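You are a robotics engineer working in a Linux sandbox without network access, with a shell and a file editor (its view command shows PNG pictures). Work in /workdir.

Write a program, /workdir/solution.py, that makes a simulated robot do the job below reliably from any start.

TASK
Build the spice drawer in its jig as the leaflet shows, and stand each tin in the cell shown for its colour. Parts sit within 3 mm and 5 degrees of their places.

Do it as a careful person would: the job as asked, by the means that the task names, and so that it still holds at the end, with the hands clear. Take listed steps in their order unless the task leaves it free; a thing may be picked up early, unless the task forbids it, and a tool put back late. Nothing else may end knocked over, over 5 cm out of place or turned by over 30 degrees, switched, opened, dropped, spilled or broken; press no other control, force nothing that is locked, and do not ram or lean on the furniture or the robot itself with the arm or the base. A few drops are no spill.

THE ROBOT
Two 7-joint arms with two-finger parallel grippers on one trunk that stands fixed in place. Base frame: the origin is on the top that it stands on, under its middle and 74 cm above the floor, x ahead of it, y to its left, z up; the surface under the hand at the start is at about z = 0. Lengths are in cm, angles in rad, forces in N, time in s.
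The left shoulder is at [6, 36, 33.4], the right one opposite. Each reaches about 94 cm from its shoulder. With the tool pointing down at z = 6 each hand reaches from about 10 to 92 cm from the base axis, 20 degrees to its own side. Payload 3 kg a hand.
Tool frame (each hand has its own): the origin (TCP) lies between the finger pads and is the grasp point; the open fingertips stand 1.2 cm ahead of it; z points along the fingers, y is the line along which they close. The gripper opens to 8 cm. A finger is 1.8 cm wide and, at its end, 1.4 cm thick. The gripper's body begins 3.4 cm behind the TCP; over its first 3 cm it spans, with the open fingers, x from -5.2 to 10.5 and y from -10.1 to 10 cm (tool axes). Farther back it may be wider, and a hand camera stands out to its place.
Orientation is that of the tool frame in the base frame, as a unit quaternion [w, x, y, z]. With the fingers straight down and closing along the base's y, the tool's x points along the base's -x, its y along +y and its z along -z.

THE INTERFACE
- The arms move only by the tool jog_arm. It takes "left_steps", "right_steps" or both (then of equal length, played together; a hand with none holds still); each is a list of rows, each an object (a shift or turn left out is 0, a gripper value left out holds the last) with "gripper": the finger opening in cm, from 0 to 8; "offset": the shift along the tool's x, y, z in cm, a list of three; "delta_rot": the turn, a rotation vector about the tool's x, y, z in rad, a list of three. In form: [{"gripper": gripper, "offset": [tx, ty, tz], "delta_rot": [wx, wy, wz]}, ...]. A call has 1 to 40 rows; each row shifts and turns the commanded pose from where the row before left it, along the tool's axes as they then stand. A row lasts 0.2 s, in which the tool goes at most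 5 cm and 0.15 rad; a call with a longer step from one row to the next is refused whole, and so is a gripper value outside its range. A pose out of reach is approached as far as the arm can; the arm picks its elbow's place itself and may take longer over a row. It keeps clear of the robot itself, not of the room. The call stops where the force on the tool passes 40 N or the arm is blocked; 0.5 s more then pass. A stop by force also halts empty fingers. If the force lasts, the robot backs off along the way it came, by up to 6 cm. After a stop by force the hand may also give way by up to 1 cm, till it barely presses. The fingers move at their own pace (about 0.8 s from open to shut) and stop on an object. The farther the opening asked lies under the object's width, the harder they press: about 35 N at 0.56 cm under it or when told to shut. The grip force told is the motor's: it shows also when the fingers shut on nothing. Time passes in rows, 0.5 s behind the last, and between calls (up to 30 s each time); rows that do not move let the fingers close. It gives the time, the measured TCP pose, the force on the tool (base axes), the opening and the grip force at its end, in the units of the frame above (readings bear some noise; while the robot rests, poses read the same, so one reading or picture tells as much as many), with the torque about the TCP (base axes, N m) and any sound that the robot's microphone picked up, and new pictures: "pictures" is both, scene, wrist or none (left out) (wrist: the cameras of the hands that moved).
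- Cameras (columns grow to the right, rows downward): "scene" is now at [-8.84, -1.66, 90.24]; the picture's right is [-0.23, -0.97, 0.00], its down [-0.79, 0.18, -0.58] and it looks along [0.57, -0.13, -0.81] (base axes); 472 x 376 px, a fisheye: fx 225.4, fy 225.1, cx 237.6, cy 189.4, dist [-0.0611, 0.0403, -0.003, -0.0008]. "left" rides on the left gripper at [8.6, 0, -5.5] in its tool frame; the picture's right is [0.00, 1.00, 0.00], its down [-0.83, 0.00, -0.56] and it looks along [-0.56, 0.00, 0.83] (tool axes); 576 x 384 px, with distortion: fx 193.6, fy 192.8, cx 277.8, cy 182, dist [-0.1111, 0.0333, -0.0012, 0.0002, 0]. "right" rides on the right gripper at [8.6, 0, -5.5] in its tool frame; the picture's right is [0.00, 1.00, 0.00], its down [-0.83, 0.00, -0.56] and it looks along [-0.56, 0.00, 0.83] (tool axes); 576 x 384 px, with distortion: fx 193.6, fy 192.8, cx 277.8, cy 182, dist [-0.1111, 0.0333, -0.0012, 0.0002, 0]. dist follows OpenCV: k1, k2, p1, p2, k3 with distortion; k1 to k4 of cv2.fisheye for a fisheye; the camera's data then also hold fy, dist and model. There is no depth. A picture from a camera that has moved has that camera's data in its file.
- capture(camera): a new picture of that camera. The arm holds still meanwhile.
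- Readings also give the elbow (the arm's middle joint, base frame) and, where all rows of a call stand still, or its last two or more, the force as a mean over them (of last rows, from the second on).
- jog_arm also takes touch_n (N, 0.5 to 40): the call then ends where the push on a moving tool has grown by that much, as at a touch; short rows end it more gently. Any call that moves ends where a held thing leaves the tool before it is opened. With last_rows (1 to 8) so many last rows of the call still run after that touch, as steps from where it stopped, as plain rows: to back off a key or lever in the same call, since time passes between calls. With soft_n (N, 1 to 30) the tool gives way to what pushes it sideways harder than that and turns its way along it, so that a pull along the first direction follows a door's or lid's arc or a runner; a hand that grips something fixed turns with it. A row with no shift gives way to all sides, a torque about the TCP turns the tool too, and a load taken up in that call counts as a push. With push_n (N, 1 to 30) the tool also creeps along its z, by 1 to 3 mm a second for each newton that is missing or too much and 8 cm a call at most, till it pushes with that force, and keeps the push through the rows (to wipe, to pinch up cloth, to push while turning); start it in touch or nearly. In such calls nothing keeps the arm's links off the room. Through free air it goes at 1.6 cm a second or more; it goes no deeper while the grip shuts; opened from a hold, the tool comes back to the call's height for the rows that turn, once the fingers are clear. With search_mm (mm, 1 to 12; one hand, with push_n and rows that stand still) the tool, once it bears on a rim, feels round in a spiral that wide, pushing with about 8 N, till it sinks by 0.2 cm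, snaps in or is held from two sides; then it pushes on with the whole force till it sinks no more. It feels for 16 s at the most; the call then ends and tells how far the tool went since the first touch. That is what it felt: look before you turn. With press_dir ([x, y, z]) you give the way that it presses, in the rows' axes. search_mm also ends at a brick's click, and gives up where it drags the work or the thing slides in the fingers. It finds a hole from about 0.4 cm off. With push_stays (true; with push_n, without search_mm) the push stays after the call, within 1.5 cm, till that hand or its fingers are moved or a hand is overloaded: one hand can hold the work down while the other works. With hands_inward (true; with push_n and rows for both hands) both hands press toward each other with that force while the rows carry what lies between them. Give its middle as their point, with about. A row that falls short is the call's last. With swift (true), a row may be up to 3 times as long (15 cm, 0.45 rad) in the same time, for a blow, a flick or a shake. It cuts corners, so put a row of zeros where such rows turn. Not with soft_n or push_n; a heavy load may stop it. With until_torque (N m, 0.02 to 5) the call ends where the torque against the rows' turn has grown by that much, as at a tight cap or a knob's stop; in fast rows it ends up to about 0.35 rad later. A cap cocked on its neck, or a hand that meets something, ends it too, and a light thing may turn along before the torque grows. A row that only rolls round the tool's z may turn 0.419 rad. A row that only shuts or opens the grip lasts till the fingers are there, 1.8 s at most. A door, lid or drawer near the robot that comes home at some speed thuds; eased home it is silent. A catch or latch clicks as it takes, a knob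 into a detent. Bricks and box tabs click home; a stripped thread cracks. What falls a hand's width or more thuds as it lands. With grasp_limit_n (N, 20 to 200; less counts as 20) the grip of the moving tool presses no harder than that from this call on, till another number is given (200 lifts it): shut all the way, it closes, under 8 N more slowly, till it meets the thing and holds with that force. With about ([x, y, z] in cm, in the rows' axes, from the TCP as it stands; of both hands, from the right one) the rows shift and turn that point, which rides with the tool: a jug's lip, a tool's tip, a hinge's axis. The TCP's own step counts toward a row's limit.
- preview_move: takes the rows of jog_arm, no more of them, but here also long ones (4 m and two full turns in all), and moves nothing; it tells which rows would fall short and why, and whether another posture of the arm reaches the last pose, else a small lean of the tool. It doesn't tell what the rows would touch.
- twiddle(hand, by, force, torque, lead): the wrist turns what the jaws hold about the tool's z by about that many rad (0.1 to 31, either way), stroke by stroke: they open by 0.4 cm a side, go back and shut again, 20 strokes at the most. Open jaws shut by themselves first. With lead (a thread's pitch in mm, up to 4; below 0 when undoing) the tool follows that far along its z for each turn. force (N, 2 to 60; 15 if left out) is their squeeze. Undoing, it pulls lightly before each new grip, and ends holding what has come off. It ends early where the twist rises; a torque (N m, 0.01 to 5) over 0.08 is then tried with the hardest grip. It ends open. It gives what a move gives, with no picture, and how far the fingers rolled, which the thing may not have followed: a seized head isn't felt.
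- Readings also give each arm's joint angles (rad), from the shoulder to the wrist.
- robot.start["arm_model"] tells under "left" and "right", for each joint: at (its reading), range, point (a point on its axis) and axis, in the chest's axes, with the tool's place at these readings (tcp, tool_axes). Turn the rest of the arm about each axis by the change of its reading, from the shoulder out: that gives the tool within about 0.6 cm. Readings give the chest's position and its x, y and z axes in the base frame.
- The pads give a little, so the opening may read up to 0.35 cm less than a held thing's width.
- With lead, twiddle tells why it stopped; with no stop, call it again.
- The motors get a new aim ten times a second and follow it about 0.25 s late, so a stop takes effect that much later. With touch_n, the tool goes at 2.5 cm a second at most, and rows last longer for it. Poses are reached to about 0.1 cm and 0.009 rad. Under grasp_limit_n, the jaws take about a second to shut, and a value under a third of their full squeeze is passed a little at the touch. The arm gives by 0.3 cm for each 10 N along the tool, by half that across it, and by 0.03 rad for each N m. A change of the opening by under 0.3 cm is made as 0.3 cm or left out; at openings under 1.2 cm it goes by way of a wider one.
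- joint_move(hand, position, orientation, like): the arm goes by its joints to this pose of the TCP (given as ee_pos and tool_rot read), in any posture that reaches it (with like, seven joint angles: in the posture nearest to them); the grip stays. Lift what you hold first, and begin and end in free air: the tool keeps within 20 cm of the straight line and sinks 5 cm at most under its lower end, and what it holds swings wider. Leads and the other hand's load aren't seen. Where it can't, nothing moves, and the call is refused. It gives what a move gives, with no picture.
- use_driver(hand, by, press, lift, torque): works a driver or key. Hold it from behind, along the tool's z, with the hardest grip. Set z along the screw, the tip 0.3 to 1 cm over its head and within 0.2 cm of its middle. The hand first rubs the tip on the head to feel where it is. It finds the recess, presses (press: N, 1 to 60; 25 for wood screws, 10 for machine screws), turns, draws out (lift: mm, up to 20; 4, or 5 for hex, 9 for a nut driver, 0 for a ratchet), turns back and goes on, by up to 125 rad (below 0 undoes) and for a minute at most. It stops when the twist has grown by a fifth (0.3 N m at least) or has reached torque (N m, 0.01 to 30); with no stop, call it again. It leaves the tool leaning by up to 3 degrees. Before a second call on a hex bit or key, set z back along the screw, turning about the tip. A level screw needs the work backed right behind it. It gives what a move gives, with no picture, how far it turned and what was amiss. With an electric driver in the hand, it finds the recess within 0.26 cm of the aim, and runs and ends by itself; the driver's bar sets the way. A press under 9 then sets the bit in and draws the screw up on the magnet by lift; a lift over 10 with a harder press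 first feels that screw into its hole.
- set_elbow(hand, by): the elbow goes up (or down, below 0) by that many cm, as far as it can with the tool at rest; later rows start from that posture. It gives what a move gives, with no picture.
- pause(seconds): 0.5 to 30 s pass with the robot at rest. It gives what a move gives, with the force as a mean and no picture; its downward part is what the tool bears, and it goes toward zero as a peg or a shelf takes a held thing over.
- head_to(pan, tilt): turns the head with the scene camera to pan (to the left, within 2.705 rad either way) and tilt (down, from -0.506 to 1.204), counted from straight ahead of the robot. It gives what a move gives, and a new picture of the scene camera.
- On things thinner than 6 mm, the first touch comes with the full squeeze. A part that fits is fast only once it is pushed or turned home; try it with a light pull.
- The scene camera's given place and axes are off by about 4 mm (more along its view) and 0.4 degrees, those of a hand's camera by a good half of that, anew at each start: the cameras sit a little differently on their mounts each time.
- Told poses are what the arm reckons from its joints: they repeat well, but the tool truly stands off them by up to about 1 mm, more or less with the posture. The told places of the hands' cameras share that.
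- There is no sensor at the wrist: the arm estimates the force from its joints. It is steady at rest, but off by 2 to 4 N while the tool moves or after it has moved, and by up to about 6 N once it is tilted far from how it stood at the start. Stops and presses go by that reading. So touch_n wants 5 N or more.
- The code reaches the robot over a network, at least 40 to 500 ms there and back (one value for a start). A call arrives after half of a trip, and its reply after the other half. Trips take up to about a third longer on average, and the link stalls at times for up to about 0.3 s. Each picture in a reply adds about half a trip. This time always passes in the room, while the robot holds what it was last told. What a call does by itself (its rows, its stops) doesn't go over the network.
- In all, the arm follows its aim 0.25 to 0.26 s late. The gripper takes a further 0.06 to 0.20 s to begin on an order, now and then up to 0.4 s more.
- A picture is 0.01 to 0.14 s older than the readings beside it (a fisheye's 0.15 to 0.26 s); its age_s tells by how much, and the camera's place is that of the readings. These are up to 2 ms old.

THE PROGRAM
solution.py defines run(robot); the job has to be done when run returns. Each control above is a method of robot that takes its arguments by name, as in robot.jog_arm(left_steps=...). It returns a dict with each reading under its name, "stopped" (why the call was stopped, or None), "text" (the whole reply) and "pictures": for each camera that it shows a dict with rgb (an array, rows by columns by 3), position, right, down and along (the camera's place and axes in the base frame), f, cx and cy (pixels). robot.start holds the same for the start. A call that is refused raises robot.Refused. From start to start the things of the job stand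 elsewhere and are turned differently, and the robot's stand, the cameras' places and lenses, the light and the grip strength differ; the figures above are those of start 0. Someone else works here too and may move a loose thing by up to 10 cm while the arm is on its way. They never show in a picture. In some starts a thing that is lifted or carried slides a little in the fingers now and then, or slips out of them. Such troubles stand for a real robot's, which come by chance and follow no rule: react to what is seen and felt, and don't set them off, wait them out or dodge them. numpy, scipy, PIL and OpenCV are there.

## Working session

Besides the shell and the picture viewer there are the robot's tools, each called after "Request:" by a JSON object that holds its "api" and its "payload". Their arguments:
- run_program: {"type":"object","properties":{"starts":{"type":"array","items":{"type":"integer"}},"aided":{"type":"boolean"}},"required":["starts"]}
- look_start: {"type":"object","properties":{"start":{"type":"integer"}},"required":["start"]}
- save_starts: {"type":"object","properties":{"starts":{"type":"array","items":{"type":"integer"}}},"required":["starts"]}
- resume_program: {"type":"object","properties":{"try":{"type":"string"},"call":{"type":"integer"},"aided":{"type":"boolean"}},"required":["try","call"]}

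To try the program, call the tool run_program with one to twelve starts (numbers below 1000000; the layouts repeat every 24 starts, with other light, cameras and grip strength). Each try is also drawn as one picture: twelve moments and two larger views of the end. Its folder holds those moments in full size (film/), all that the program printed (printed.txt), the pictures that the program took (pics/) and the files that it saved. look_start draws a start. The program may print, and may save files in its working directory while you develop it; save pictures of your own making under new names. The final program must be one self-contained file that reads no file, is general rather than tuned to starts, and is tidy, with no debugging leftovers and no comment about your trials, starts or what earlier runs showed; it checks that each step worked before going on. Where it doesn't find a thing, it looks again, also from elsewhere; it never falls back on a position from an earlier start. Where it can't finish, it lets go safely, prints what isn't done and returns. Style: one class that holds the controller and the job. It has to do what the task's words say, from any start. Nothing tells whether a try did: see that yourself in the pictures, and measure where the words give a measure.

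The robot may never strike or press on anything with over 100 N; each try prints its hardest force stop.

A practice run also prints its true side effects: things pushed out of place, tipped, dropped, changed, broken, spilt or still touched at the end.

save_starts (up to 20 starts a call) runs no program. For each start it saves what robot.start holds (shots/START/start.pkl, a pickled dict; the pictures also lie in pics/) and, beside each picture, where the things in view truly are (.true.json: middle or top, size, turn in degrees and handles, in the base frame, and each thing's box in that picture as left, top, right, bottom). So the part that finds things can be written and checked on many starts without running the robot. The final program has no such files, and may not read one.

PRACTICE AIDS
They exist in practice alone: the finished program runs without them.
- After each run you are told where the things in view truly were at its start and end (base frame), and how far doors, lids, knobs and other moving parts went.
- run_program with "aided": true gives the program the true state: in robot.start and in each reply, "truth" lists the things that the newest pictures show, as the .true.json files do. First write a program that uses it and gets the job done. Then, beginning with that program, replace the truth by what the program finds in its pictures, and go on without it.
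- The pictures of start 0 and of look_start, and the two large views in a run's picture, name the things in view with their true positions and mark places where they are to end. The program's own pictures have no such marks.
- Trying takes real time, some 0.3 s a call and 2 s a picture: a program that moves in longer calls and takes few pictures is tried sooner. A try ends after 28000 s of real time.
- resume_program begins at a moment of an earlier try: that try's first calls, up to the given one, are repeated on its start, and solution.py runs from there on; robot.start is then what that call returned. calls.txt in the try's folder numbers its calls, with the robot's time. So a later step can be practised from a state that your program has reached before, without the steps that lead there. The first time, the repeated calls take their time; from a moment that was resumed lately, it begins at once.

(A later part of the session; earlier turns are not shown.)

```bash
cd /workdir && cat src/h_boards.py
```

```text
    # ------------------------------------------------------------ boards: from the rack into the drawer

    def rack(self, board, x):
        """Suppose the board to stand upright in its lane, that far along."""
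        self.put(board, make_frame(pose((x, *board.racked[1:3, 3])), self.jig, make_play(RACKED), board.shape))
        board.astray = False

    def grip_pose(self, board, along, pitch=0.0):
        T = self.pose_of(board)
        return downward(carry(T, (along, 0, board.height - 0.6)), yaw_of(T), pitch)

    def sight_racked(self, board, along, pitch=0.0):
        """Hover over a board in the rack and see where it stands. Gives the pose to grip it in."""
        hand = self.left
        self.grip(hand, board.thick + 1.4)
        self.travel(hand, shifted(self.grip_pose(board, along, pitch), (0, 0, 4.5)), 14)
        view, x = self.look(hand), relative(board.frame)[0, 3]
        for reach in (1.5, 10):
            self.rack(board, x)
            self.stage([view], [board.frame])
            search([view], board.frame, grid([0], span(0.25, 0.05), [0], [0], [0], [0]), 1.0)
            view.bodies = [make_frame(pose(), board.frame, shape=crosswise(board.shape))]
            search([view], view.bodies[0], grid(span(reach, 0.05), [0], [0], [0], [0], [0]), 1.0, board.frame, reach / 3)
            view.bodies = [board.frame]
            fit([view], [board.frame.play])
            if found_share(board.frame) > 0.45:
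                return self.grip_pose(board, along, pitch)
        self.rack(board, x)
        return self.lose(board, 'is not in its lane')

    def draw_out(self, board):
        """Slide a board that stands too near the shoulder along its lane till the upright hand reaches it."""
        hand, along = self.left, min(board.half - 1.4, 6.5)
        lane = world(board.frame)[:3, 0]
        start = carry(world(board.frame), (board.grip, 0, 0))
        by = next(d for d in np.arange(0, 60, 0.5) if np.linalg.norm((start + d * lane)[:2] - hand.shoulder) > 31)
        if by < 0.6:
            return
        radius = polar(hand, self.grip_pose(board, along))[0]
        self.clasp(hand, board, self.sight_racked(board, along, -0.05 * max(32 - radius, 0)), board.thick)
        before = self.tool(hand)[:3, 3]
        self.slide(hand, by * lane + (0, 0, 0.1), 0.5, touch_n=15)
        board.frame.local = board.frame.local @ pose(((self.tool(hand)[:3, 3] - before) @ lane, 0, 0))
        self.release(hand, board.thick + 1.4, 4)

    def take_board(self, board):
        hand = self.left
        self.draw_out(board)
        self.clasp(hand, board, self.sight_racked(board, board.grip), board.thick)
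        x, _, z = carry(inverse(self.tool(hand)), world(board.frame)[:3, 3])
        self.put(board, make_frame(pose((x, 0, z), (0, np.pi, 0)), play=make_play(HELD), shape=board.shape), hand)
        board.lane, board.astray = self.pose_of(board), True
        view = self.look(hand)
        self.sight_held(hand, [view], [])
        board.marks = top_marks(board, view)
        self.to_height(hand, 12, 1.5)

    def sight_held(self, hand, views, built):
        """Measure the thing in the hand and what is built in the same pictures."""
        held = hand.load.frame
        self.stage(views, built)
        for view in views:
            view.bodies.append(make_frame(held.local, view.tool, held.play, held.shape))
        fit(views, [frame.play for frame in [held, hand.mount] + built + [view.tool for view in views]], (5, 4, 3, 2))

    def sits_level(self, board, view):
        """Whether the board is still level in the fingers. Notes how far it has slid down in them."""
        along, down, tilt = slip_of(board.marks, view)
        if abs(down - board.marks.slid) > 0.15:
            board.frame.local = shifted(board.frame.local, (0, 0, down - board.marks.slid))
            board.marks.slid = down
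        return abs(along) < 0.22 and -0.25 < down < 0.65 and abs(tilt) < (0.035 if board.half > 10 else 0.135)

    def hosts(self, board):
        """The boards in the drawer that this one crosses."""
        return [host for host in self.boards if host.done and abs(host.seated[:3, 0] @ board.seated[:3, 0]) < 0.5]

    def slot_pose(self, board):
        """Where a board has to stand to meet the slots of those that it crosses."""
        nominal, crossings = world(self.jig) @ board.seated, []
        for host in self.hosts(board):
            point = np.array([carry(inverse(board.seated), host.seated[:3, 3])[0], 0, 3])
            moved = inverse(nominal) @ world(host.frame) @ inverse(host.seated) @ board.seated
            crossings.append((point[0], *(carry(moved, point) - point)[:2]))
        if len(crossings) < 2:
            return nominal
        along, dx, dy = np.transpose(crossings)
        yaw, y = np.polyfit(along, dy, 1)
        return nominal @ pose((dx.mean(), y, 0), (0, 0, yaw))

    def over_slot(self, board, foot, nudge=(0, 0)):
        """The tool pose that holds the board's foot at that height, in line with its slots."""
        return self.slot_pose(board) @ pose((*nudge, foot - FLOOR)) @ inverse(relative(board.frame))

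    def line_up(self, board, foot, nudge, views):
        """Bring the board's foot to that height, in line with its slots. Gives the shift that is still missing, or
        None where the board has moved in the fingers."""
        hand, ends = self.left, grid((-board.half, board.half), [0], [0])
        for tries in range(4):
            views = views + [self.look(hand)]
            if not self.sits_level(board, views[-1]):
                return None
            self.sight_held(hand, views, self.built())
            tool, goal = world(views[-1].tool), self.over_slot(board, foot, nudge)
            miss = carry(goal @ relative(board.frame), ends) - carry(tool @ relative(board.frame), ends)
            if tries == 3 or np.all(np.abs(miss) < (0.08, 0.08, 0.25)):
                return miss.mean(0)
            above = shifted(goal, (0, 0, 0.7))
            self.jog(hand, rows_through([tool, above], 0.7) + rows_through([above, goal], 0.18))

    def enter(self, board, entry, nudge, views):
        """Line the board up over its slots and start it in them. Tells whether it went in level."""
        hand, miss = self.left, self.line_up(board, entry + 0.35, nudge, views)
        if miss is None:
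            return False
        held = relative(board.frame)
        hover = shifted(self.tool(hand), miss * (0.6, 0.6, 1)) @ held
        way = [hover @ pose((x, 0, z), (0, pitch, 0)) @ inverse(held) for x, z, pitch in board.way_in]
        return self.move(hand, *way, step=0.13, touch_n=15) and self.sits_level(board, self.look(hand))

    def insert(self, board, nudge):
        """Lower the board through its slots as far as it goes freely. Tells whether it has entered them all."""
        hand, views = self.left, []
        hover = self.over_slot(board, board.entries[0][0] + 1.2, (board.entries[0][1], 0))
        if board.half > 12:
            self.travel(hand, hover @ pose((7, 0, 0)), 15)
            views = [self.look(hand)]
            self.move(hand, hover)
        else:
            self.travel(hand, hover, 15)
        for k, (entry, shift) in enumerate(board.entries):
            if k and not self.to_height(hand, self.over_slot(board, entry + 0.35)[2, 3], 0.2, touch_n=12):
                return False
            if not self.enter(board, entry, np.add(nudge, (shift, 0)), views):
                return False
        end = self.over_slot(board, FLOOR + board.drop)[2, 3]
        self.to_height(hand, end, 0.2, touch_n=12)
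        return self.tool(hand)[2, 3] < end + 0.6 or self.sits_level(board, self.look(hand))

    def press_home(self, board):
        """Press on a board with shut fingers, and feel whether its top is down where it belongs."""
        hand = self.left
        top = self.grip_pose(board, board.grip) @ pose((0, 0, -1.8))
        self.grip(hand, 0)
        if apart(self.tool(hand), top)[0] > 6 or apart(self.tool(hand), top)[1] > 0.1:
            self.travel(hand, shifted(top, (0, 0, 5)), 12)
        self.move(hand, shifted(top, (0, 0, 3)), shifted(top, (0, 0, 0.5)), step=0.4, touch_n=12)
        for force in (12, 28):
            touched = not self.to_height(hand, top[2, 3] - 0.3 - force / 20, 0.12, touch_n=force)
            seated = touched and -0.6 < self.tool(hand)[2, 3] - top[2, 3] < 0.25
            if seated or not touched:
                break
        self.to_height(hand, 11)
        if not seated:
            self.lose(board, 'does not sit in its place')

    def seat(self, board):
        """Let go of a board that stands in its slots, and press it home."""
        held = self.holder(board)
        self.put(board, make_frame(board.seated, self.jig, make_play(SEATED), board.shape))
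        if held:
            self.release(held, board.thick + 1.2, 11 - self.tool(held)[2, 3])
        self.press_home(board)
        board.done = True

    def mount_board(self, board):
        """Bring a board one step on: into its slots or, if it has gone astray, back to its lane."""
        if board.astray:
            return self.fetch_back(board)
        self.take_board(board)
        board.tries += 1
        if not self.insert(board, NUDGES[(board.tries - 1) % len(NUDGES)]):
            raise RuntimeError(f'the {board.name} does not go into its slots')
        return self.seat(board)

    # ------------------------------------------------------------ boards: back to the rack

    def pick_up(self, board):
        hand = self.left
        for grip in islice(board_grips(hand, board, world(board.frame), self.obstacles(board, spacing=0.7)), 40):
            if self.approach(hand, board, grip.pose, grip.opening):
                self.take(hand, board, grip.pose, grip.width, grip.held)
                self.move(hand, raised(self.tool(hand), 4), step=0.4)
                return board.tried.clear()
        board.tried.clear()
        return self.lose(board, 'lies where no hand can take it')

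    def pass_right(self, board):
        """Give the board's end to the right hand, which turns it upright."""
        left, right, held = self.left, self.right, relative(board.frame)
        roll = min((np.pi / 2, -np.pi / 2, np.pi), key=lambda roll: (
            HANDOVER @ pose(turn=(0, 0, roll)) @ inverse(held @ end_hold(board)))[2, 2])
        grip = HANDOVER @ pose(turn=(0, 0, roll))
        self.travel(left, grip @ inverse(held @ end_hold(board)), 27)
        self.grip(right, 6)
        self.travel(right, HANDOVER @ pose((0, 0, -7)), 27)
        right.rolled = True
        self.move(right, self.tool(right) @ pose(turn=(0, 0, roll / 2)), grip @ pose((0, 0, -7)))
        self.clasp(right, board, grip, board.thick, grip @ pose((0, 0, -4)))
        self.put(board, make_frame(inverse(end_hold(board)), shape=board.shape), right)
        self.release(left, self.width(left) + 2, 7)
        self.unroll(right)

    def unroll(self, hand):
        """Turn a hand back about its fingers, after it was turned to take a board's end."""
        if hand.rolled:
            tool = self.tool(hand)
            roll = wrap(turn_of(inverse(HANDOVER) @ tool)[2] - 0.8) + 0.8
            self.move(hand, *[tool @ pose(turn=(0, 0, -roll * part)) for part in (0.5, 1)])
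            hand.rolled = False

    def pass_left(self, board):
        """See how the right hand holds the board, and take it over by its top."""
        left, right = self.left, self.right
        self.grip(left, board.thick + 3)
        hover = shifted(self.grip_pose(board, min(board.grip, 0)), (0, 0, 5))
        views = [self.look_from(left, hover @ pose((0, y, z)), 27) for y, z in ((9, -2), (0, 0))]
        end = make_frame(self.pose_of(board) @ pose(end_hold(board)[:3, 3]), play=make_play((0.3, 0.2, 0.3, 0.02, 0.03, 0.01)))
        body = make_frame(pose(-end_hold(board)[:3, 3]), end, shape=board.shape)
        self.stage(views, [body])
        search(views, body, grid(span(0.6, 0.2), span(0.3, 0.15), span(0.9, 0.15), [0], span(0.2, 0.01) - 0.1, [0]), 1.3, end)
        fit(views, [end.play])
        board.frame.local = inverse(self.tool(right)) @ world(body)
        local = downward((min(board.grip, 0), 0, board.height - 0.6))
        self.take(left, board, world(body) @ local, board.thick, inverse(local))
        self.grip(right, 6)
        self.move(right, self.tool(right) @ pose((0, 0, -7)), step=2)

    def put_back(self, board):
        """Stand the held board in its lane again, which levels it."""
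        hand, lane = self.left, world(self.jig) @ board.racked if board.lane is None else board.lane
        self.make_room_for(hand)
        if self.tool(hand)[2, 3] < 14:
            self.to_height(hand, 14, 0.4)
        for along in (0, 3, 6):
            goal = lane @ pose((along, 0, 0)) @ inverse(relative(board.frame))
            if way := self.way_to(hand, shifted(goal, (0, 0, 6.5)), then=[goal]):
                break
        self.follow(hand, way)

        def lower(aside):
            over = shifted(goal, aside * lane[:3, 1])
            self.move(hand, shifted(over, (0, 0, self.tool(hand)[2, 3] - over[2, 3] + 0.6)), step=0.3)
            self.move(hand, shifted(over, (0, 0, -1)), step=0.2, touch_n=10)
            return self.tool(hand)[2, 3] - over[2, 3]

        heights = {}
        for aside in (0, 0.15, -0.15, 0.3, -0.3):
            heights[aside] = lower(aside)
            if heights[aside] < max(0.5, max(heights.values()) - 0.8):
                break
            self.to_height(hand, goal[2, 3] + heights[aside] + 1.2, 0.4)
        else:
            if lower(min(heights, key=heights.get)) > max(heights.values()) - 0.8:
                raise RuntimeError(f'the {board.name} does not go into its lane')
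        self.rack(board, (inverse(world(self.jig)) @ self.pose_of(board))[0, 3])
        self.release(hand, board.thick + 1.2)

    def fetch_back(self, board):
        """Bring a board back to its lane, unless it has fallen right into its slots."""
        if not self.holder(board):
            offs = [inverse(world(self.jig) @ board.seated) @ world(board.frame) @ twin for twin in board.twins]
            if any(np.abs(off[:3, 3]).max() < 0.6 and np.linalg.norm(turn_of(off)) < 0.2 for off in offs):
                return self.seat(board)
            self.pick_up(board)
        if self.left.load and relative(board.frame)[2, 2] > -0.75:
            self.pass_right(board)
        if self.right.load:
            self.pass_left(board)
        self.put_back(board)
        for host in self.hosts(board):
            self.press_home(host)
```

```bash
cd /workdir && cat src/f_grips.py src/f_fallen.py; cat dev/spy.py dev/drops.py dev/chaos.py
```

```text
# ---------------------------------------------------------------- ways to hold things

def cap_hold(lean):
    """A way to take a tin by its cap, to stand it up, with the fingers leaning so far off its axis: the tool's pose on
    the tin, its pose over a spot as it sets the tin down, and the width between the fingers."""
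    local = downward((0, 0, 5.4 + 1.2 * np.cos(lean) + 0.9 * np.sin(abs(lean))), 0, lean)
    return Record(local=local, rest=local, width=2 * CAP_RADIUS, stands=True)


def body_hold(local, pitch, width):
    """The same for a way to take a tin with the fingertips, to lay it down elsewhere."""
    back = pose((0, 0, -0.6))
    return Record(local=local @ back, rest=downward((0, 0, TIN_RADIUS), 0, pitch) @ back, width=width, stands=False)


CAP_HOLDS = [cap_hold(lean) for lean in (0, -0.3, 0.3, -0.55, 0.55, -0.8, 0.8, -1.05, -1.25)]
BODY_HOLDS = [body_hold(downward((0, 0, z), 0, pitch + side * np.pi / 2), pitch, 2 * TIN_RADIUS)
              for pitch, z, side in product((0, -0.35, 0.3, -0.7), (3, 1.5), (1, -1))]
BODY_HOLDS += [body_hold(pose((0, 0, TIN_TOP / 2), (side * np.pi / 2, 0, 0)), 0, TIN_TOP) for side in (1, -1)]


def raised(T, by):
    """A tool pose moved up as steeply as it can be without moving along the line on which the fingers close."""
    up = np.eye(3)[2] - T[2, 1] * T[:3, 1]
    return shifted(T, by * up / np.linalg.norm(up))


def grips_about(hand, axis, local, cloud, opening, gap, most):
    """The poses, turned about an axis, in which the hand has room and no more than that strain; the easiest first."""
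    cloud, room = cloud[np.linalg.norm(cloud - axis[:3, 3], axis=1) < 36], hand_room(opening)
    grips = [axis @ pose(turn=(0, 0, turn)) @ local for turn in np.arange(36) * np.pi / 18]
    grips = [T for T in grips if abs(T[2, 1]) < 0.3 and T[2, 2] < -0.3 and strain(hand, T) < most]
    grips.sort(key=lambda T: strain(hand, T) + abs(T[2, 1]) + T[2, 2])
    return (T for T in grips if all(clearance(cloud, room, raised(T, up)) > gap for up in (0, 2, 5, 10)))


def end_hold(board):
    """The pose on a board of the hand that takes it by its end, to turn it upright."""
    return downward((board.half - 1.4, 0, board.height / 2), np.pi, np.pi / 2)


def board_holds(board):
    """Ways to take a board from each of its four sides: the tool's pose on it before and after the closing fingers
    have twisted it straight, its width, their opening, and how much can go wrong."""
    for side in range(4):
        width, extent = (board.height, board.thick) if side % 2 else (board.thick, board.height)
        depths = (extent + 0.6, extent - 0.08, extent - 0.25) if side % 2 else (1.8, 1.3, 0.8)
        for twist, pitch, (rank, depth), slack in product(span(0.45 if side % 2 else 0.9, 0.15), (0, 0.2, -0.3, -0.6),
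                                                          enumerate(depths), (1.4, 0.7)):
            pinched = min(depth, extent)
            seat = middle_of(board) @ pose(turn=(side * np.pi / 2, 0, 0)) @ pose((0, 0, (extent - pinched) / 2))
            tool = downward((0, 0, pinched / 2 - depth + 1.2 * np.cos(pitch) + 0.9 * np.sin(abs(pitch))), 0, pitch)
            yield Record(before=seat @ pose(turn=(twist, 0, 0)) @ tool, after=seat @ tool, width=width, from_top=not side,
                         opening=width / np.cos(twist) + (2 * depth - pinched) * np.tan(abs(twist)) + slack,
                         risk=(side > 0) + abs(twist) + 2 * twist ** 2 + abs(pitch) + 0.3 * rank + 0.6 / slack)


def board_grips(hand, board, T, cloud):
    """The grips in which the hand has room for a board that lies as T, the surest first. The fingertips may just
    touch down. A grip that isn't from the board's top leaves room for the other hand at its end."""
    options = []
    for twin, hold in product(board.twins, board_holds(board)):
        grip = T @ twin @ hold.before
        if grip[2, 2] < -0.6 and abs(grip[2, 1]) < 0.6:
            for along in span(board.half - 1.8, 1.2):
                moved = shifted(grip, along * (T @ twin)[:3, 0])
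                options.append((hold.risk + abs(along) / 8, strain(hand, moved), moved, hold, along))
    cloud, own = cloud[np.linalg.norm(cloud - T[:3, 3], axis=1) < 45], carry(T, surface(board.shape.blocks, 0.7))
    other_hand = surface(np.array([[(2, 20), (-10.5, 10.5), (-10.5, 10.5)]]), 2) + (board.half, 0, board.height / 2)
    for _, strained, grip, hold, along in sorted(options, key=lambda option: option[0] + option[1]):
        room, after = hand_room(hold.opening), shifted(hold.after, (along, 0, 0))
        if (strained < 1.15 and all(clearance(cloud, room, raised(grip, up)) > 0.1 for up in (0.2, 1.5, 4, 9))
                and clearance(cloud, room[:3], grip) > 0.25 and gap_to(own, room, grip) > 0.05
                and (hold.from_top or gap_to(other_hand, room, after) > 0.7)):
            yield Record(pose=grip, held=inverse(after), width=hold.width, opening=hold.opening)


# ---------------------------------------------------------------- finding a thing that has fallen

CHART_STEP, CHART_HALF = 0.15, 27
LIKELY, SURE = 0.3, 0.56


def shades(colours):
    """Colours as two ratios and a brightness, scaled to about what tells them apart."""
    r, g, b = np.moveaxis(np.log(colours + 6), -1, 0)
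    return np.stack([(r - g) / 0.025, (g - b) / 0.03, (r + g + b) / 1.2], -1)


def make_chart(view, centre):
    """A view as cast on the table: for each ray its shade, the known body that it meets (or -1), and how high up."""
    eye, steps = eye_of(view), span(CHART_HALF, CHART_STEP)
    middle = eye + (centre - eye) * eye[2] / (eye[2] - centre[2])
    points, size = grid(middle[0] + steps, middle[1] + steps, [0]), (len(steps), len(steps))
    pixels, depths = project(view, points), np.array([meets(body, eye, points) for body in view.screens])
    tops = np.where(in_picture(view, pixels), eye[2] * (1 - depths.min(0).clip(0, 1)), eye[2])
    return Record(eye=eye, corner=points[0, :2], tops=maximum_filter(tops.reshape(size), 3),
                  bodies=np.where(depths.min(0) < 1, depths.argmin(0), -1).reshape(size),
                  shades=shades(sample(cv2.GaussianBlur(view.rgb, (0, 0), 0.7), pixels)).reshape(*size, 3))


def shades_of(bodies, charts):
    return np.concatenate([c.shades[~maximum_filter(~np.isin(c.bodies, bodies), 3) & (c.tops < 15)] for c in charts])


def density(known, asked):
    """How common each asked shade is among the known ones."""
    bins = [np.round(s + (40, 40, 0)).astype(int).clip(0, (99, 99, 15)) for s in (known, asked)]
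    counts = np.zeros((100, 100, 16))
    np.add.at(counts, tuple(bins[0].T), 1 / len(known))
    return gaussian_filter(counts, 1.0)[tuple(np.moveaxis(bins[1], -1, 0))]


def weigh_charts(charts, own, alike):
    """Note for each ray how much its shade speaks for a thing with these shades rather than for the known scene.

    Known bodies that look alike, and patches too broad for the thing, don't speak for it."""
    bodies, open_, seen = (np.array([part(c) for c in charts]) for part in
                           (lambda c: c.bodies, lambda c: c.tops < 15, lambda c: c.shades))
    like, odds, fitting = np.isin(bodies, alike), -np.ones(bodies.shape), density(own, seen) + 1e-6
    for caution in (0.5, 2, 3):
        usual = caution * density(seen[open_ & ~like & (gaussian_filter(odds, (0, 2, 2)) < 0.2)], seen)
        odds = (fitting - usual) / (fitting + usual)
        like |= np.isin(bodies, [k for k in np.unique(bodies[open_])
                                 if k >= 0 and np.mean(odds[open_ & (bodies == k)] > 0) > 0.3])
    odds = np.where(maximum_filter(like, (1, 5, 5)), odds.clip(None, 0.05), odds)
    odds -= (gaussian_filter(np.where(open_, odds, -1), (0, 25, 25)) + 0.3).clip(0) * 1.5 * (odds > 0) * odds
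    for chart, part in zip(charts, np.float32(odds)):
        chart.odds = part


def lattice(count):
    """Points spread evenly over a square about zero, no two in line."""
    k = np.arange(count) + 0.5
    return np.c_[k / count, k * 0.618 % 1] - 0.5


def board_skin(board):
    """Patches of a board's surface about its middle, in opposite pairs: midpoint, way to either patch, area."""
    length, count = 2 * board.half, int(board.half) + 10
    (u, v), (s, t) = lattice(2 * count).T, lattice(count).T
    mids = np.r_[np.c_[u * length, 0 * u, v * board.height], np.c_[s * length, t * board.thick, 0 * s]]
    ways = np.repeat([(0, board.thick / 2, 0), (0, 0, board.height / 2)], (2 * count, count), 0)
    return mids, ways, np.repeat([board.height / 2, board.thick], (2 * count, count)) * length / count


def tin_skin():
    parts = []
    for radius, low, high, count in ((TIN_RADIUS, 0, 4.8, 40), (CAP_RADIUS, 4.8, TIN_TOP, 20)):
        u, v = (lattice(count) + 0.5).T
        parts.append((np.outer(low + u * (high - low), (0, 0, 1)), ring(radius, 0, np.pi * v),
                      np.full(count, np.pi * radius * (high - low) / count)))
    u, v = (lattice(24) + 0.5).T
    half = np.where(TIN_RADIUS * np.sqrt(u) < CAP_RADIUS, TIN_TOP, 4.8) / 2
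    parts.append((ring(TIN_RADIUS * np.sqrt(u), half, 2 * np.pi * v), np.outer(half, (0, 0, 1)),
                  np.full(24, np.pi * TIN_RADIUS ** 2 / 24)))
    mids, ways, areas = map(np.concatenate, zip(*parts))
    return mids - (0, 0, TIN_TOP / 2), ways, areas


def cover_scores(charts, skin, places, turns):
    """For each pose of a thing how much of the rays that it would cover speaks for it, less what speaks against."""
    mids, ways, areas = (np.float32(part) for part in skin)
    turns = np.float32(turns.as_matrix().transpose(1, 0, 2))
    mids, ways = turns @ mids.T + np.float32(places.T[..., None]), turns @ ways.T
    areas, scores = areas / np.linalg.norm(skin[1], axis=1).astype(np.float32), 0
    for chart in charts:
        eye = np.float32(chart.eye)[:, None, None]
        facing = ((eye - mids) * ways).sum(0)
        points = mids + np.sign(facing) * ways
        gain = eye[2] / (eye[2] - points[2].clip(None, 12))
        i, j = ((eye[:2] + (points[:2] - eye[:2]) * gain - np.float32(chart.corner)[:, None, None]) / CHART_STEP
                + 0.5).astype(np.int32).clip(0, len(chart.tops) - 1)
        shown = chart.odds[i, j] * (points[2] > chart.tops[i, j] - 0.3)
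        scores += (shown * np.abs(facing) * gain ** 3) @ areas / chart.eye[2]
    return scores / len(charts)


def make_solids(frames, centre, step=0.2):
    """A test of whether points lie in one of these bodies or under the table, or too high for a thing at rest."""
    axes = [centre[0] + span(26, step), centre[1] + span(26, step), np.arange(-0.3, 12, step)]
    points = grid(*axes)
    full = (points[:, 2] < 0) | (points[:, 2] > 11.8)
    for frame in frames:
        local = carry(inverse(world(frame)), points)
        near = np.flatnonzero(within(local, bounds(frame.shape.blocks.transpose(0, 2, 1).reshape(-1, 3))[None]))
        full[near] |= within(local[near], frame.shape.blocks)
    full = full.reshape([len(axis) for axis in axes])
    return lambda p: full[tuple(np.moveaxis(((p - points[0]) / step + 0.5).astype(int).clip(0, np.array(full.shape) - 1), -1, 0))]


def climb(merit, places, turns, size, rounds=((3000, 1.0), (1200, 0.7), (500, 0.4), (200, 0.2), (100, 0.1))):
    """Improve the best of many poses by ever smaller random steps. Gives them, the best first."""
    random = np.random.default_rng(0)
    merits = np.concatenate([merit(places[k:k + 2000], turns[k:k + 2000]) for k in range(0, len(places), 2000)])
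    for count, step in rounds:
        best = np.argsort(-merits)[:count * 10]
        cells = np.unique(places[best] // 4, axis=0, return_inverse=True)[1].ravel()
        crowded = np.concatenate([np.flatnonzero(cells == cell)[count // 6:] for cell in np.unique(cells)])
        best = np.delete(best, crowded)[:count]
        places, turns, merits = places[best], turns[best], merits[best]
        for _ in range(round(16 / step ** 0.7)):
            shift, turn = random.normal(0, step, (2, *places.shape)) * (random.random((2, *places.shape)) < 0.5)
            new_places, new_turns = places + turns.apply(shift * size[0]), turns * Rotation.from_rotvec(turn * size[1])
            new_merits = merit(new_places, new_turns)
            better = new_merits > merits
            places, merits = np.where(better[:, None], new_places, places), np.maximum(merits, new_merits)
            turns = Rotation.from_quat(np.where(better[:, None], new_turns.as_quat(), turns.as_quat()))
    return [pose(places[k], turns[k].as_rotvec()) for k in np.argsort(-merits)]


def likely_poses(charts, skin, solid, lost, swing, count=150000):
    """Distinct poses of a thing's middle that suit the charts, sought about the one in which it was lost; and the
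    measure by which they are judged."""
    random, half = np.random.default_rng(0), (np.abs(skin[0]) + np.abs(skin[1])).max(0)
    core = np.r_[skin[0] + 0.6 * skin[1], skin[0] - 0.6 * skin[1]][::3]

    def merit(places, turns, weight=0.12):
        clashes = solid(core @ turns.as_matrix().transpose(0, 2, 1) + places[:, None]).mean(1)
        return cover_scores(charts, skin, places, turns) * np.exp(-weight * places[:, 2]) - clashes * skin[2].sum()

    places = np.c_[random.laplace(lost[:2, 3], 4, (count, 2)), random.uniform(0.5, 9, count)]
    angles = random.laplace((yaw_of(lost), 0, 0), (swing, 1.5 / half[0], 1.5), (count, 3))
    steps, found = np.array([0.5 + half / 10, 1 / np.maximum(half[[1, 2, 0]], half[[2, 0, 1]])]), []
    for T in climb(merit, places, Rotation.from_euler('ZYX', angles), steps):
        if all(apart(T, other)[0] > 0.6 or abs(T[:3, 2] @ other[:3, 2]) < 0.97 for other in found):
            found.append(T)
    return found, lambda T: merit(T[None, :3, 3], Rotation.from_matrix(T[None, :3, :3]), 0)[0] / skin[2].sum()


def middle_of(thing):
    return pose((0, 0, thing.height / 2))


def match_tin(views, tin, T):
    """The pose of a tin whose middle lies about as T, with its cap to the side at which the edges show best."""
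    tried = []
    for turn in (0, np.pi):
        middle = make_frame(T @ pose(turn=(turn, 0, 0)), play=make_play((0.3, 0.3, 0.3, 0.15, 0.15, 0)))
        for reach in (4, 2):
            for view in views:
                view.bodies = [facing(view, make_frame(inverse(middle_of(tin)), middle), FALLEN_TIN)]
            fit(views, [middle.play], (reach, reach))
        tried.append((edge_merit(views), world(middle)))
    return max(tried, key=lambda entry: entry[0])


def match_board(views, board, T):
    """The pose of a board whose middle lies about as T, the way round in which its ends and notches show best."""
    middle, tried = make_frame(T, play=make_play((0, 0.3, 0.3, 0.2, 0.03, 0.03))), []
    whole, ends = (make_frame(inverse(middle_of(board)), middle, shape=s) for s in (board.shape, crosswise(board.shape)))
    for view in views:
        view.bodies = [whole]
    fit(views, [middle.play])
    rebase(middle, (0.2, 0.2, 0.2, 0.05, 0.02, 0.02))
    for view in views:
        view.bodies = [ends]
    for middle.local in [middle.local @ pose(turn=turn) for turn in np.pi * np.eye(4, 3)]:
        shown = search(views, ends, grid(span(2, 0.1), [0], [0], [0], [0], [0]), 1.0, middle)
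        tried.append((shown - 2.5 * apart(middle.local, board.lost)[1], middle.local))
    middle.local = max(tried, key=lambda entry: entry[0])[1]
    for view in views:
        view.bodies = [whole]
    fit(views, [middle.play])
    return edge_merit(views), world(middle)


def best_match(views, thing, centre, wooden):
    """The likeliest pose of a lost thing around a place, and how sure it is: sure enough from SURE on."""
    charts, screens = [make_chart(view, centre) for view in views], views[0].screens
    if thing.shape is TIN:
        own = np.concatenate([shades(thing.colours) * (k, k, 1) + (0, 0, d) for k in (0.85, 1, 1.15) for d in (-1, 0, 1)])
        alike, skin, swing, match = [], tin_skin(), 3.0, match_tin
    else:
        alike = [k for k, body in enumerate(screens) if any(body is wood for wood in wooden)]
        own = shades_of(alike, charts)
        if len(own) < 3000:
            own = np.r_[own, shades_of(alike, [make_chart(view, world(wooden[0])[:3, 3]) for view in views])]
        skin, swing, match = board_skin(thing), 0.4, match_board
    if len(own) < 100:
        return thing.lost, 0.0
    weigh_charts(charts, own, alike)
    guesses, cover = likely_poses(charts, skin, make_solids(screens, centre), pose(centre, (0, 0, yaw_of(thing.lost))), swing)
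    tried = [match(views, thing, T) for T in guesses[:6]]
    jolts = np.random.default_rng(0).normal(0, (0.3, 0.3, 0.3, 0.25, 0.1 * swing, 0.02), (6, 6))
    for jolt in jolts:
        best = max(tried, key=lambda entry: entry[0] + cover(entry[1]))[1]
        tried.append(match(views, thing, best @ pose(jolt[:3], jolt[3:])))
    edges, T = max(tried, key=lambda entry: entry[0] + cover(entry[1]))
    return T @ inverse(middle_of(thing)), edges + min(cover(T), 0.1)


# ---- development wrapper
import pickle, traceback, time as _time, sys as _sys
np.set_printoptions(precision=2, suppress=True, linewidth=200)
LAST = [0]
_slip_of = slip_of
def slip_of(m, v):
    LAST[0] = _slip_of(m, v); return LAST[0]
MERIT = [0]
_edge_merit = edge_merit
def edge_merit(v):
    MERIT[0] = _edge_merit(v); return MERIT[0]
TROUBLES = []
def attempt(self, step, *a):
    try: step(*a)
    except (RuntimeError, self.robot.Refused) as e:
        print('#%d TROUBLE' % self.robot.n, e, 'merit %.2f' % MERIT[0]); TROUBLES.append('#%d %s' % (self.robot.n, str(e)[4:].replace('for cell ', '').replace('divider ', '')[:32])); return False
    return True
Job.attempt = attempt
class Spy:
    def __init__(s, robot):
        s.r = robot; s.start = robot.start; s.Refused = robot.Refused; s.log = []; s.n = 0; s.truth = None
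    def __getattr__(s, name):
        def call(**kw):
            s.n += 1
            try: r = getattr(s.r, name)(**kw)
            except s.Refused as e:
                s.log.append((name, kw, str(e))); print('  REFUSED', name, e); raise
            s.log.append((name, kw, r))
            if 'truth' in r: s.truth = r['truth']
            if name == 'preview_move' and 'fall short' in r['text']: print('  #%d preview' % s.n, r['text'].split('(', 1)[1][:70])
            if r.get('stopped'):
                h = 'left' if 'left_steps' in kw else 'right'
                print('  #%d STOP' % s.n, r['stopped'][:110], r.get(h + '_ee_pos'), r.get(h + '_wrist_force'))
            if 'sound' in r['text'] or 'heard' in r['text']: print('  #%d SOUND' % s.n, [l for l in r['text'].split('\n') if 'sound' in l or 'heard' in l])
            return r
        return call
def trace(job, spy):
    def wrap_(name, after):
        f = getattr(job, name)
        def g(*a, **k):
            r = f(*a, **k)
            try: after(r, *a, **k)
            except Exception: traceback.print_exc(file=_sys.stdout)
            return r
        setattr(job, name, g)
    def off(f): return np.r_[f.play.off[:3], 100 * f.play.off[3:]]
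    def vec(T): return np.r_[T[:3, 3], 100 * turn_of(T)]
    def mnt(h): return vec(inverse(h.told) @ relative(h.mount))
    def truth(p):
        if not spy.truth: return ''
        t = min(spy.truth, key=lambda t: np.linalg.norm(np.array(t['centre'][:2]) - p[:2]))
        return 'T %s %s y%s t%s %s' % (t['name'][:7], t['centre'], t['yaw'], t['tilt'], t['foot_top_z'])
    H = {
     'survey': lambda r, a: print('#%d survey jig' % spy.n, world(job.jig)[:2, 3], '%.4f' % yaw_of(world(job.jig)), 'page', world(job.page.parent)[:2, 3], 'L', mnt(job.left), 'R', mnt(job.right), '\n   tins', *[world(t.frame)[:2, 3].round(1) for t in job.tins]),
     'sight_racked': lambda r, b, *a: print('#%d ==' % spy.n, b.name, 'racked', world(b.frame)[:3, 3], off(b.frame), 'share %.2f' % found_share(b.frame), truth(world(b.frame)[:3, 3])),
     'sight_held': lambda r, h, V, B: print('  #%d held' % spy.n, len(V), off(h.load.frame)[[0, 2, 4]], 'mnt', off(h.mount)[:3], 'jig', off(job.jig), 'sh %.2f' % found_share(*B), 'tcp', job.tool(h)[:3, 3],
          *(['miss', vec(inverse(job.slot_pose(h.load)) @ world(V[-1].bodies[-1]))] if hasattr(h.load, 'seated') and B else [])),
     'sits_level': lambda r, b, v: None if r and not np.any(np.abs(LAST[0]) > (.11, .11, .015)) else print('     #%d slip %s' % (spy.n, r), LAST[0], 'tcp', job.tool(job.left)[:3, 3], '' if r else '!!'),
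     'approach': lambda r, h, t, g, o: r and print('#%d PLAN' % spy.n, t.name, world(t.frame)[:3, 3], h.name, polar(h, g), 'open %.1f strain %.2f' % (o, strain(h, g)), len(t.tried)),
     'take': lambda r, h, t, g, w, held: print('  #%d took' % spy.n, h.name, 'w', job.width(h), 'tool in thing', vec(inverse(t.frame.local))),
     'carry_tin': lambda r, h, t, S: print('  #%d over' % spy.n, r, polar(h, job.tool(h))),
     'sight_tin': lambda r, h, t, e, *a: print('  #%d tin' % spy.n, h.name, world(t.frame)[:3, 3], 'moved', r[:2], 'merit %.2f' % MERIT[0], 'inJ', carry(inverse(world(job.jig)), world(t.frame)[:3, 3])[:2] - t.cell if a else '', truth(world(t.frame)[:3, 3])),
     'match_around': lambda r, t, p: print('#%d MATCH' % spy.n, t.name, p, 'merit %.2f' % r[1], (r[0] @ middle_of(t))[:3, 3], 'yaw %.0f tilt %.0f' % (np.degrees(yaw_of(r[0])), np.degrees(np.arccos(r[0][2, 2]))), truth((r[0] @ middle_of(t))[:3, 3])),
     'pass_right': lambda r, b: print('  #%d PASSED right' % spy.n, job.width(job.right), truth((job.pose_of(b) @ middle_of(b))[:3, 3])),
     'pass_left': lambda r, b: print('  #%d PASSED left' % spy.n, (job.pose_of(b) @ middle_of(b))[:3, 3], 'pitch %.1f' % np.degrees(job.pose_of(b)[2, 0]), truth((job.pose_of(b) @ middle_of(b))[:3, 3])),
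     'put_back': lambda r, b: print('  #%d PUT BACK' % spy.n, world(b.frame)[:3, 3], truth(world(b.frame)[:3, 3])),
     'inspect': lambda r: print('#%d INSPECT' % spy.n, *['%d:%.2f' % (t.done, np.linalg.norm((world(t.frame)[:3, 3] - job.cell_of(t))[:2])) for t in job.tins]),
     'insert': lambda r, b, n: print('  #%d INSERT' % spy.n, b.name, n, r),
     'enter': lambda r, b, e, n, V: print('  #%d ENTER' % spy.n, b.name, e, n, r, job.now['left_wrist_force']),
     'press_home': lambda r, b: print('  #%d seated' % spy.n, b.name, truth(world(b.frame)[:3, 3]), 't', job.now['time_s']),
    }
    for k, v in H.items():
        if hasattr(job, k): wrap_(k, v)
def run(robot):
    import contextlib, io
    live = not isinstance(robot, Spy); spy = Spy(robot) if live else robot
    job = Job(spy); trace(job, spy); t0 = _time.process_time(); globals()['JOB'] = job
    out = open('trace.txt', 'w', buffering=1) if live else _sys.stdout
    last = ''
    with contextlib.redirect_stdout(out):
        try: globals().get('script', Job.run)(job)
        except Exception as e: traceback.print_exc(file=_sys.stdout); last = repr(e)
    print('END', sum(t.done for t in job.boards), sum(t.done for t in job.tins), 'cpu %.0f' % (_time.process_time() - t0), last, *TROUBLES[:12], sep='|')
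    if live:
        for name, kw, r in spy.log:
            if isinstance(r, dict):
                for p in r.get('pictures', {}).values(): p['rgb'] = cv2.imencode('.png', p['rgb'])[1]
        pickle.dump((robot.start, spy.log), open('log.pkl', 'wb'))
class Dropper:
    """dev only: lets go of the load after so many rows"""
    def __init__(s, job, plan):
        s.job = job; s.plan = plan; s.jog = job.jog; job.jog = s
    def __call__(s, hand, rows, **o):
        name = hand.load and hand.load.name
        if name in s.plan and 'offset' in rows[0] and 'touch_n' not in o:
            if s.plan[name] < len(rows):
                i = s.plan.pop(name); w = s.job.width(hand)
                rows = [dict(r) for r in rows[:i + 2]]; rows[i]['gripper'] = min(w + 1.2, 8)
                load, hand.load = hand.load, None
                s.jog(hand, rows); print('#%d DROP' % s.job.robot.n, name, s.job.tool(hand)[:3, 3]); hand.load = load
                s.job.robot.pause(seconds=1); s.jog(hand, [{'gripper': 0.0}])
                raise RuntimeError('not dropped')
            s.plan[name] -= len(rows)
        return s.jog(hand, rows, **o)
def rng_of(job):
    return np.random.default_rng(int(abs(job.now['left_ee_pos'][0] * 1000 + job.now['right_ee_pos'][1] * 37) + job.now['pictures']['scene']['rgb'].sum()) % 99991)
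def script(job):
    rng = rng_of(job); plan = {}
    for k in (rng.choice([0, 1, 2, 2]), rng.choice([3, 4]), rng.choice([5, 6, 7, 8])):
        plan[job.boards[k].name] = int(rng.integers(4, {0: 12, 1: 18, 2: 25, 3: 25, 4: 25}.get(k, 19)))
    for k in rng.permutation(10)[:2]: plan[job.tins[k].name] = int(rng.integers(1, 18))
    print(plan); Dropper(job, plan); globals()['MOST_STEPS'] = 9; Job.run(job)
```

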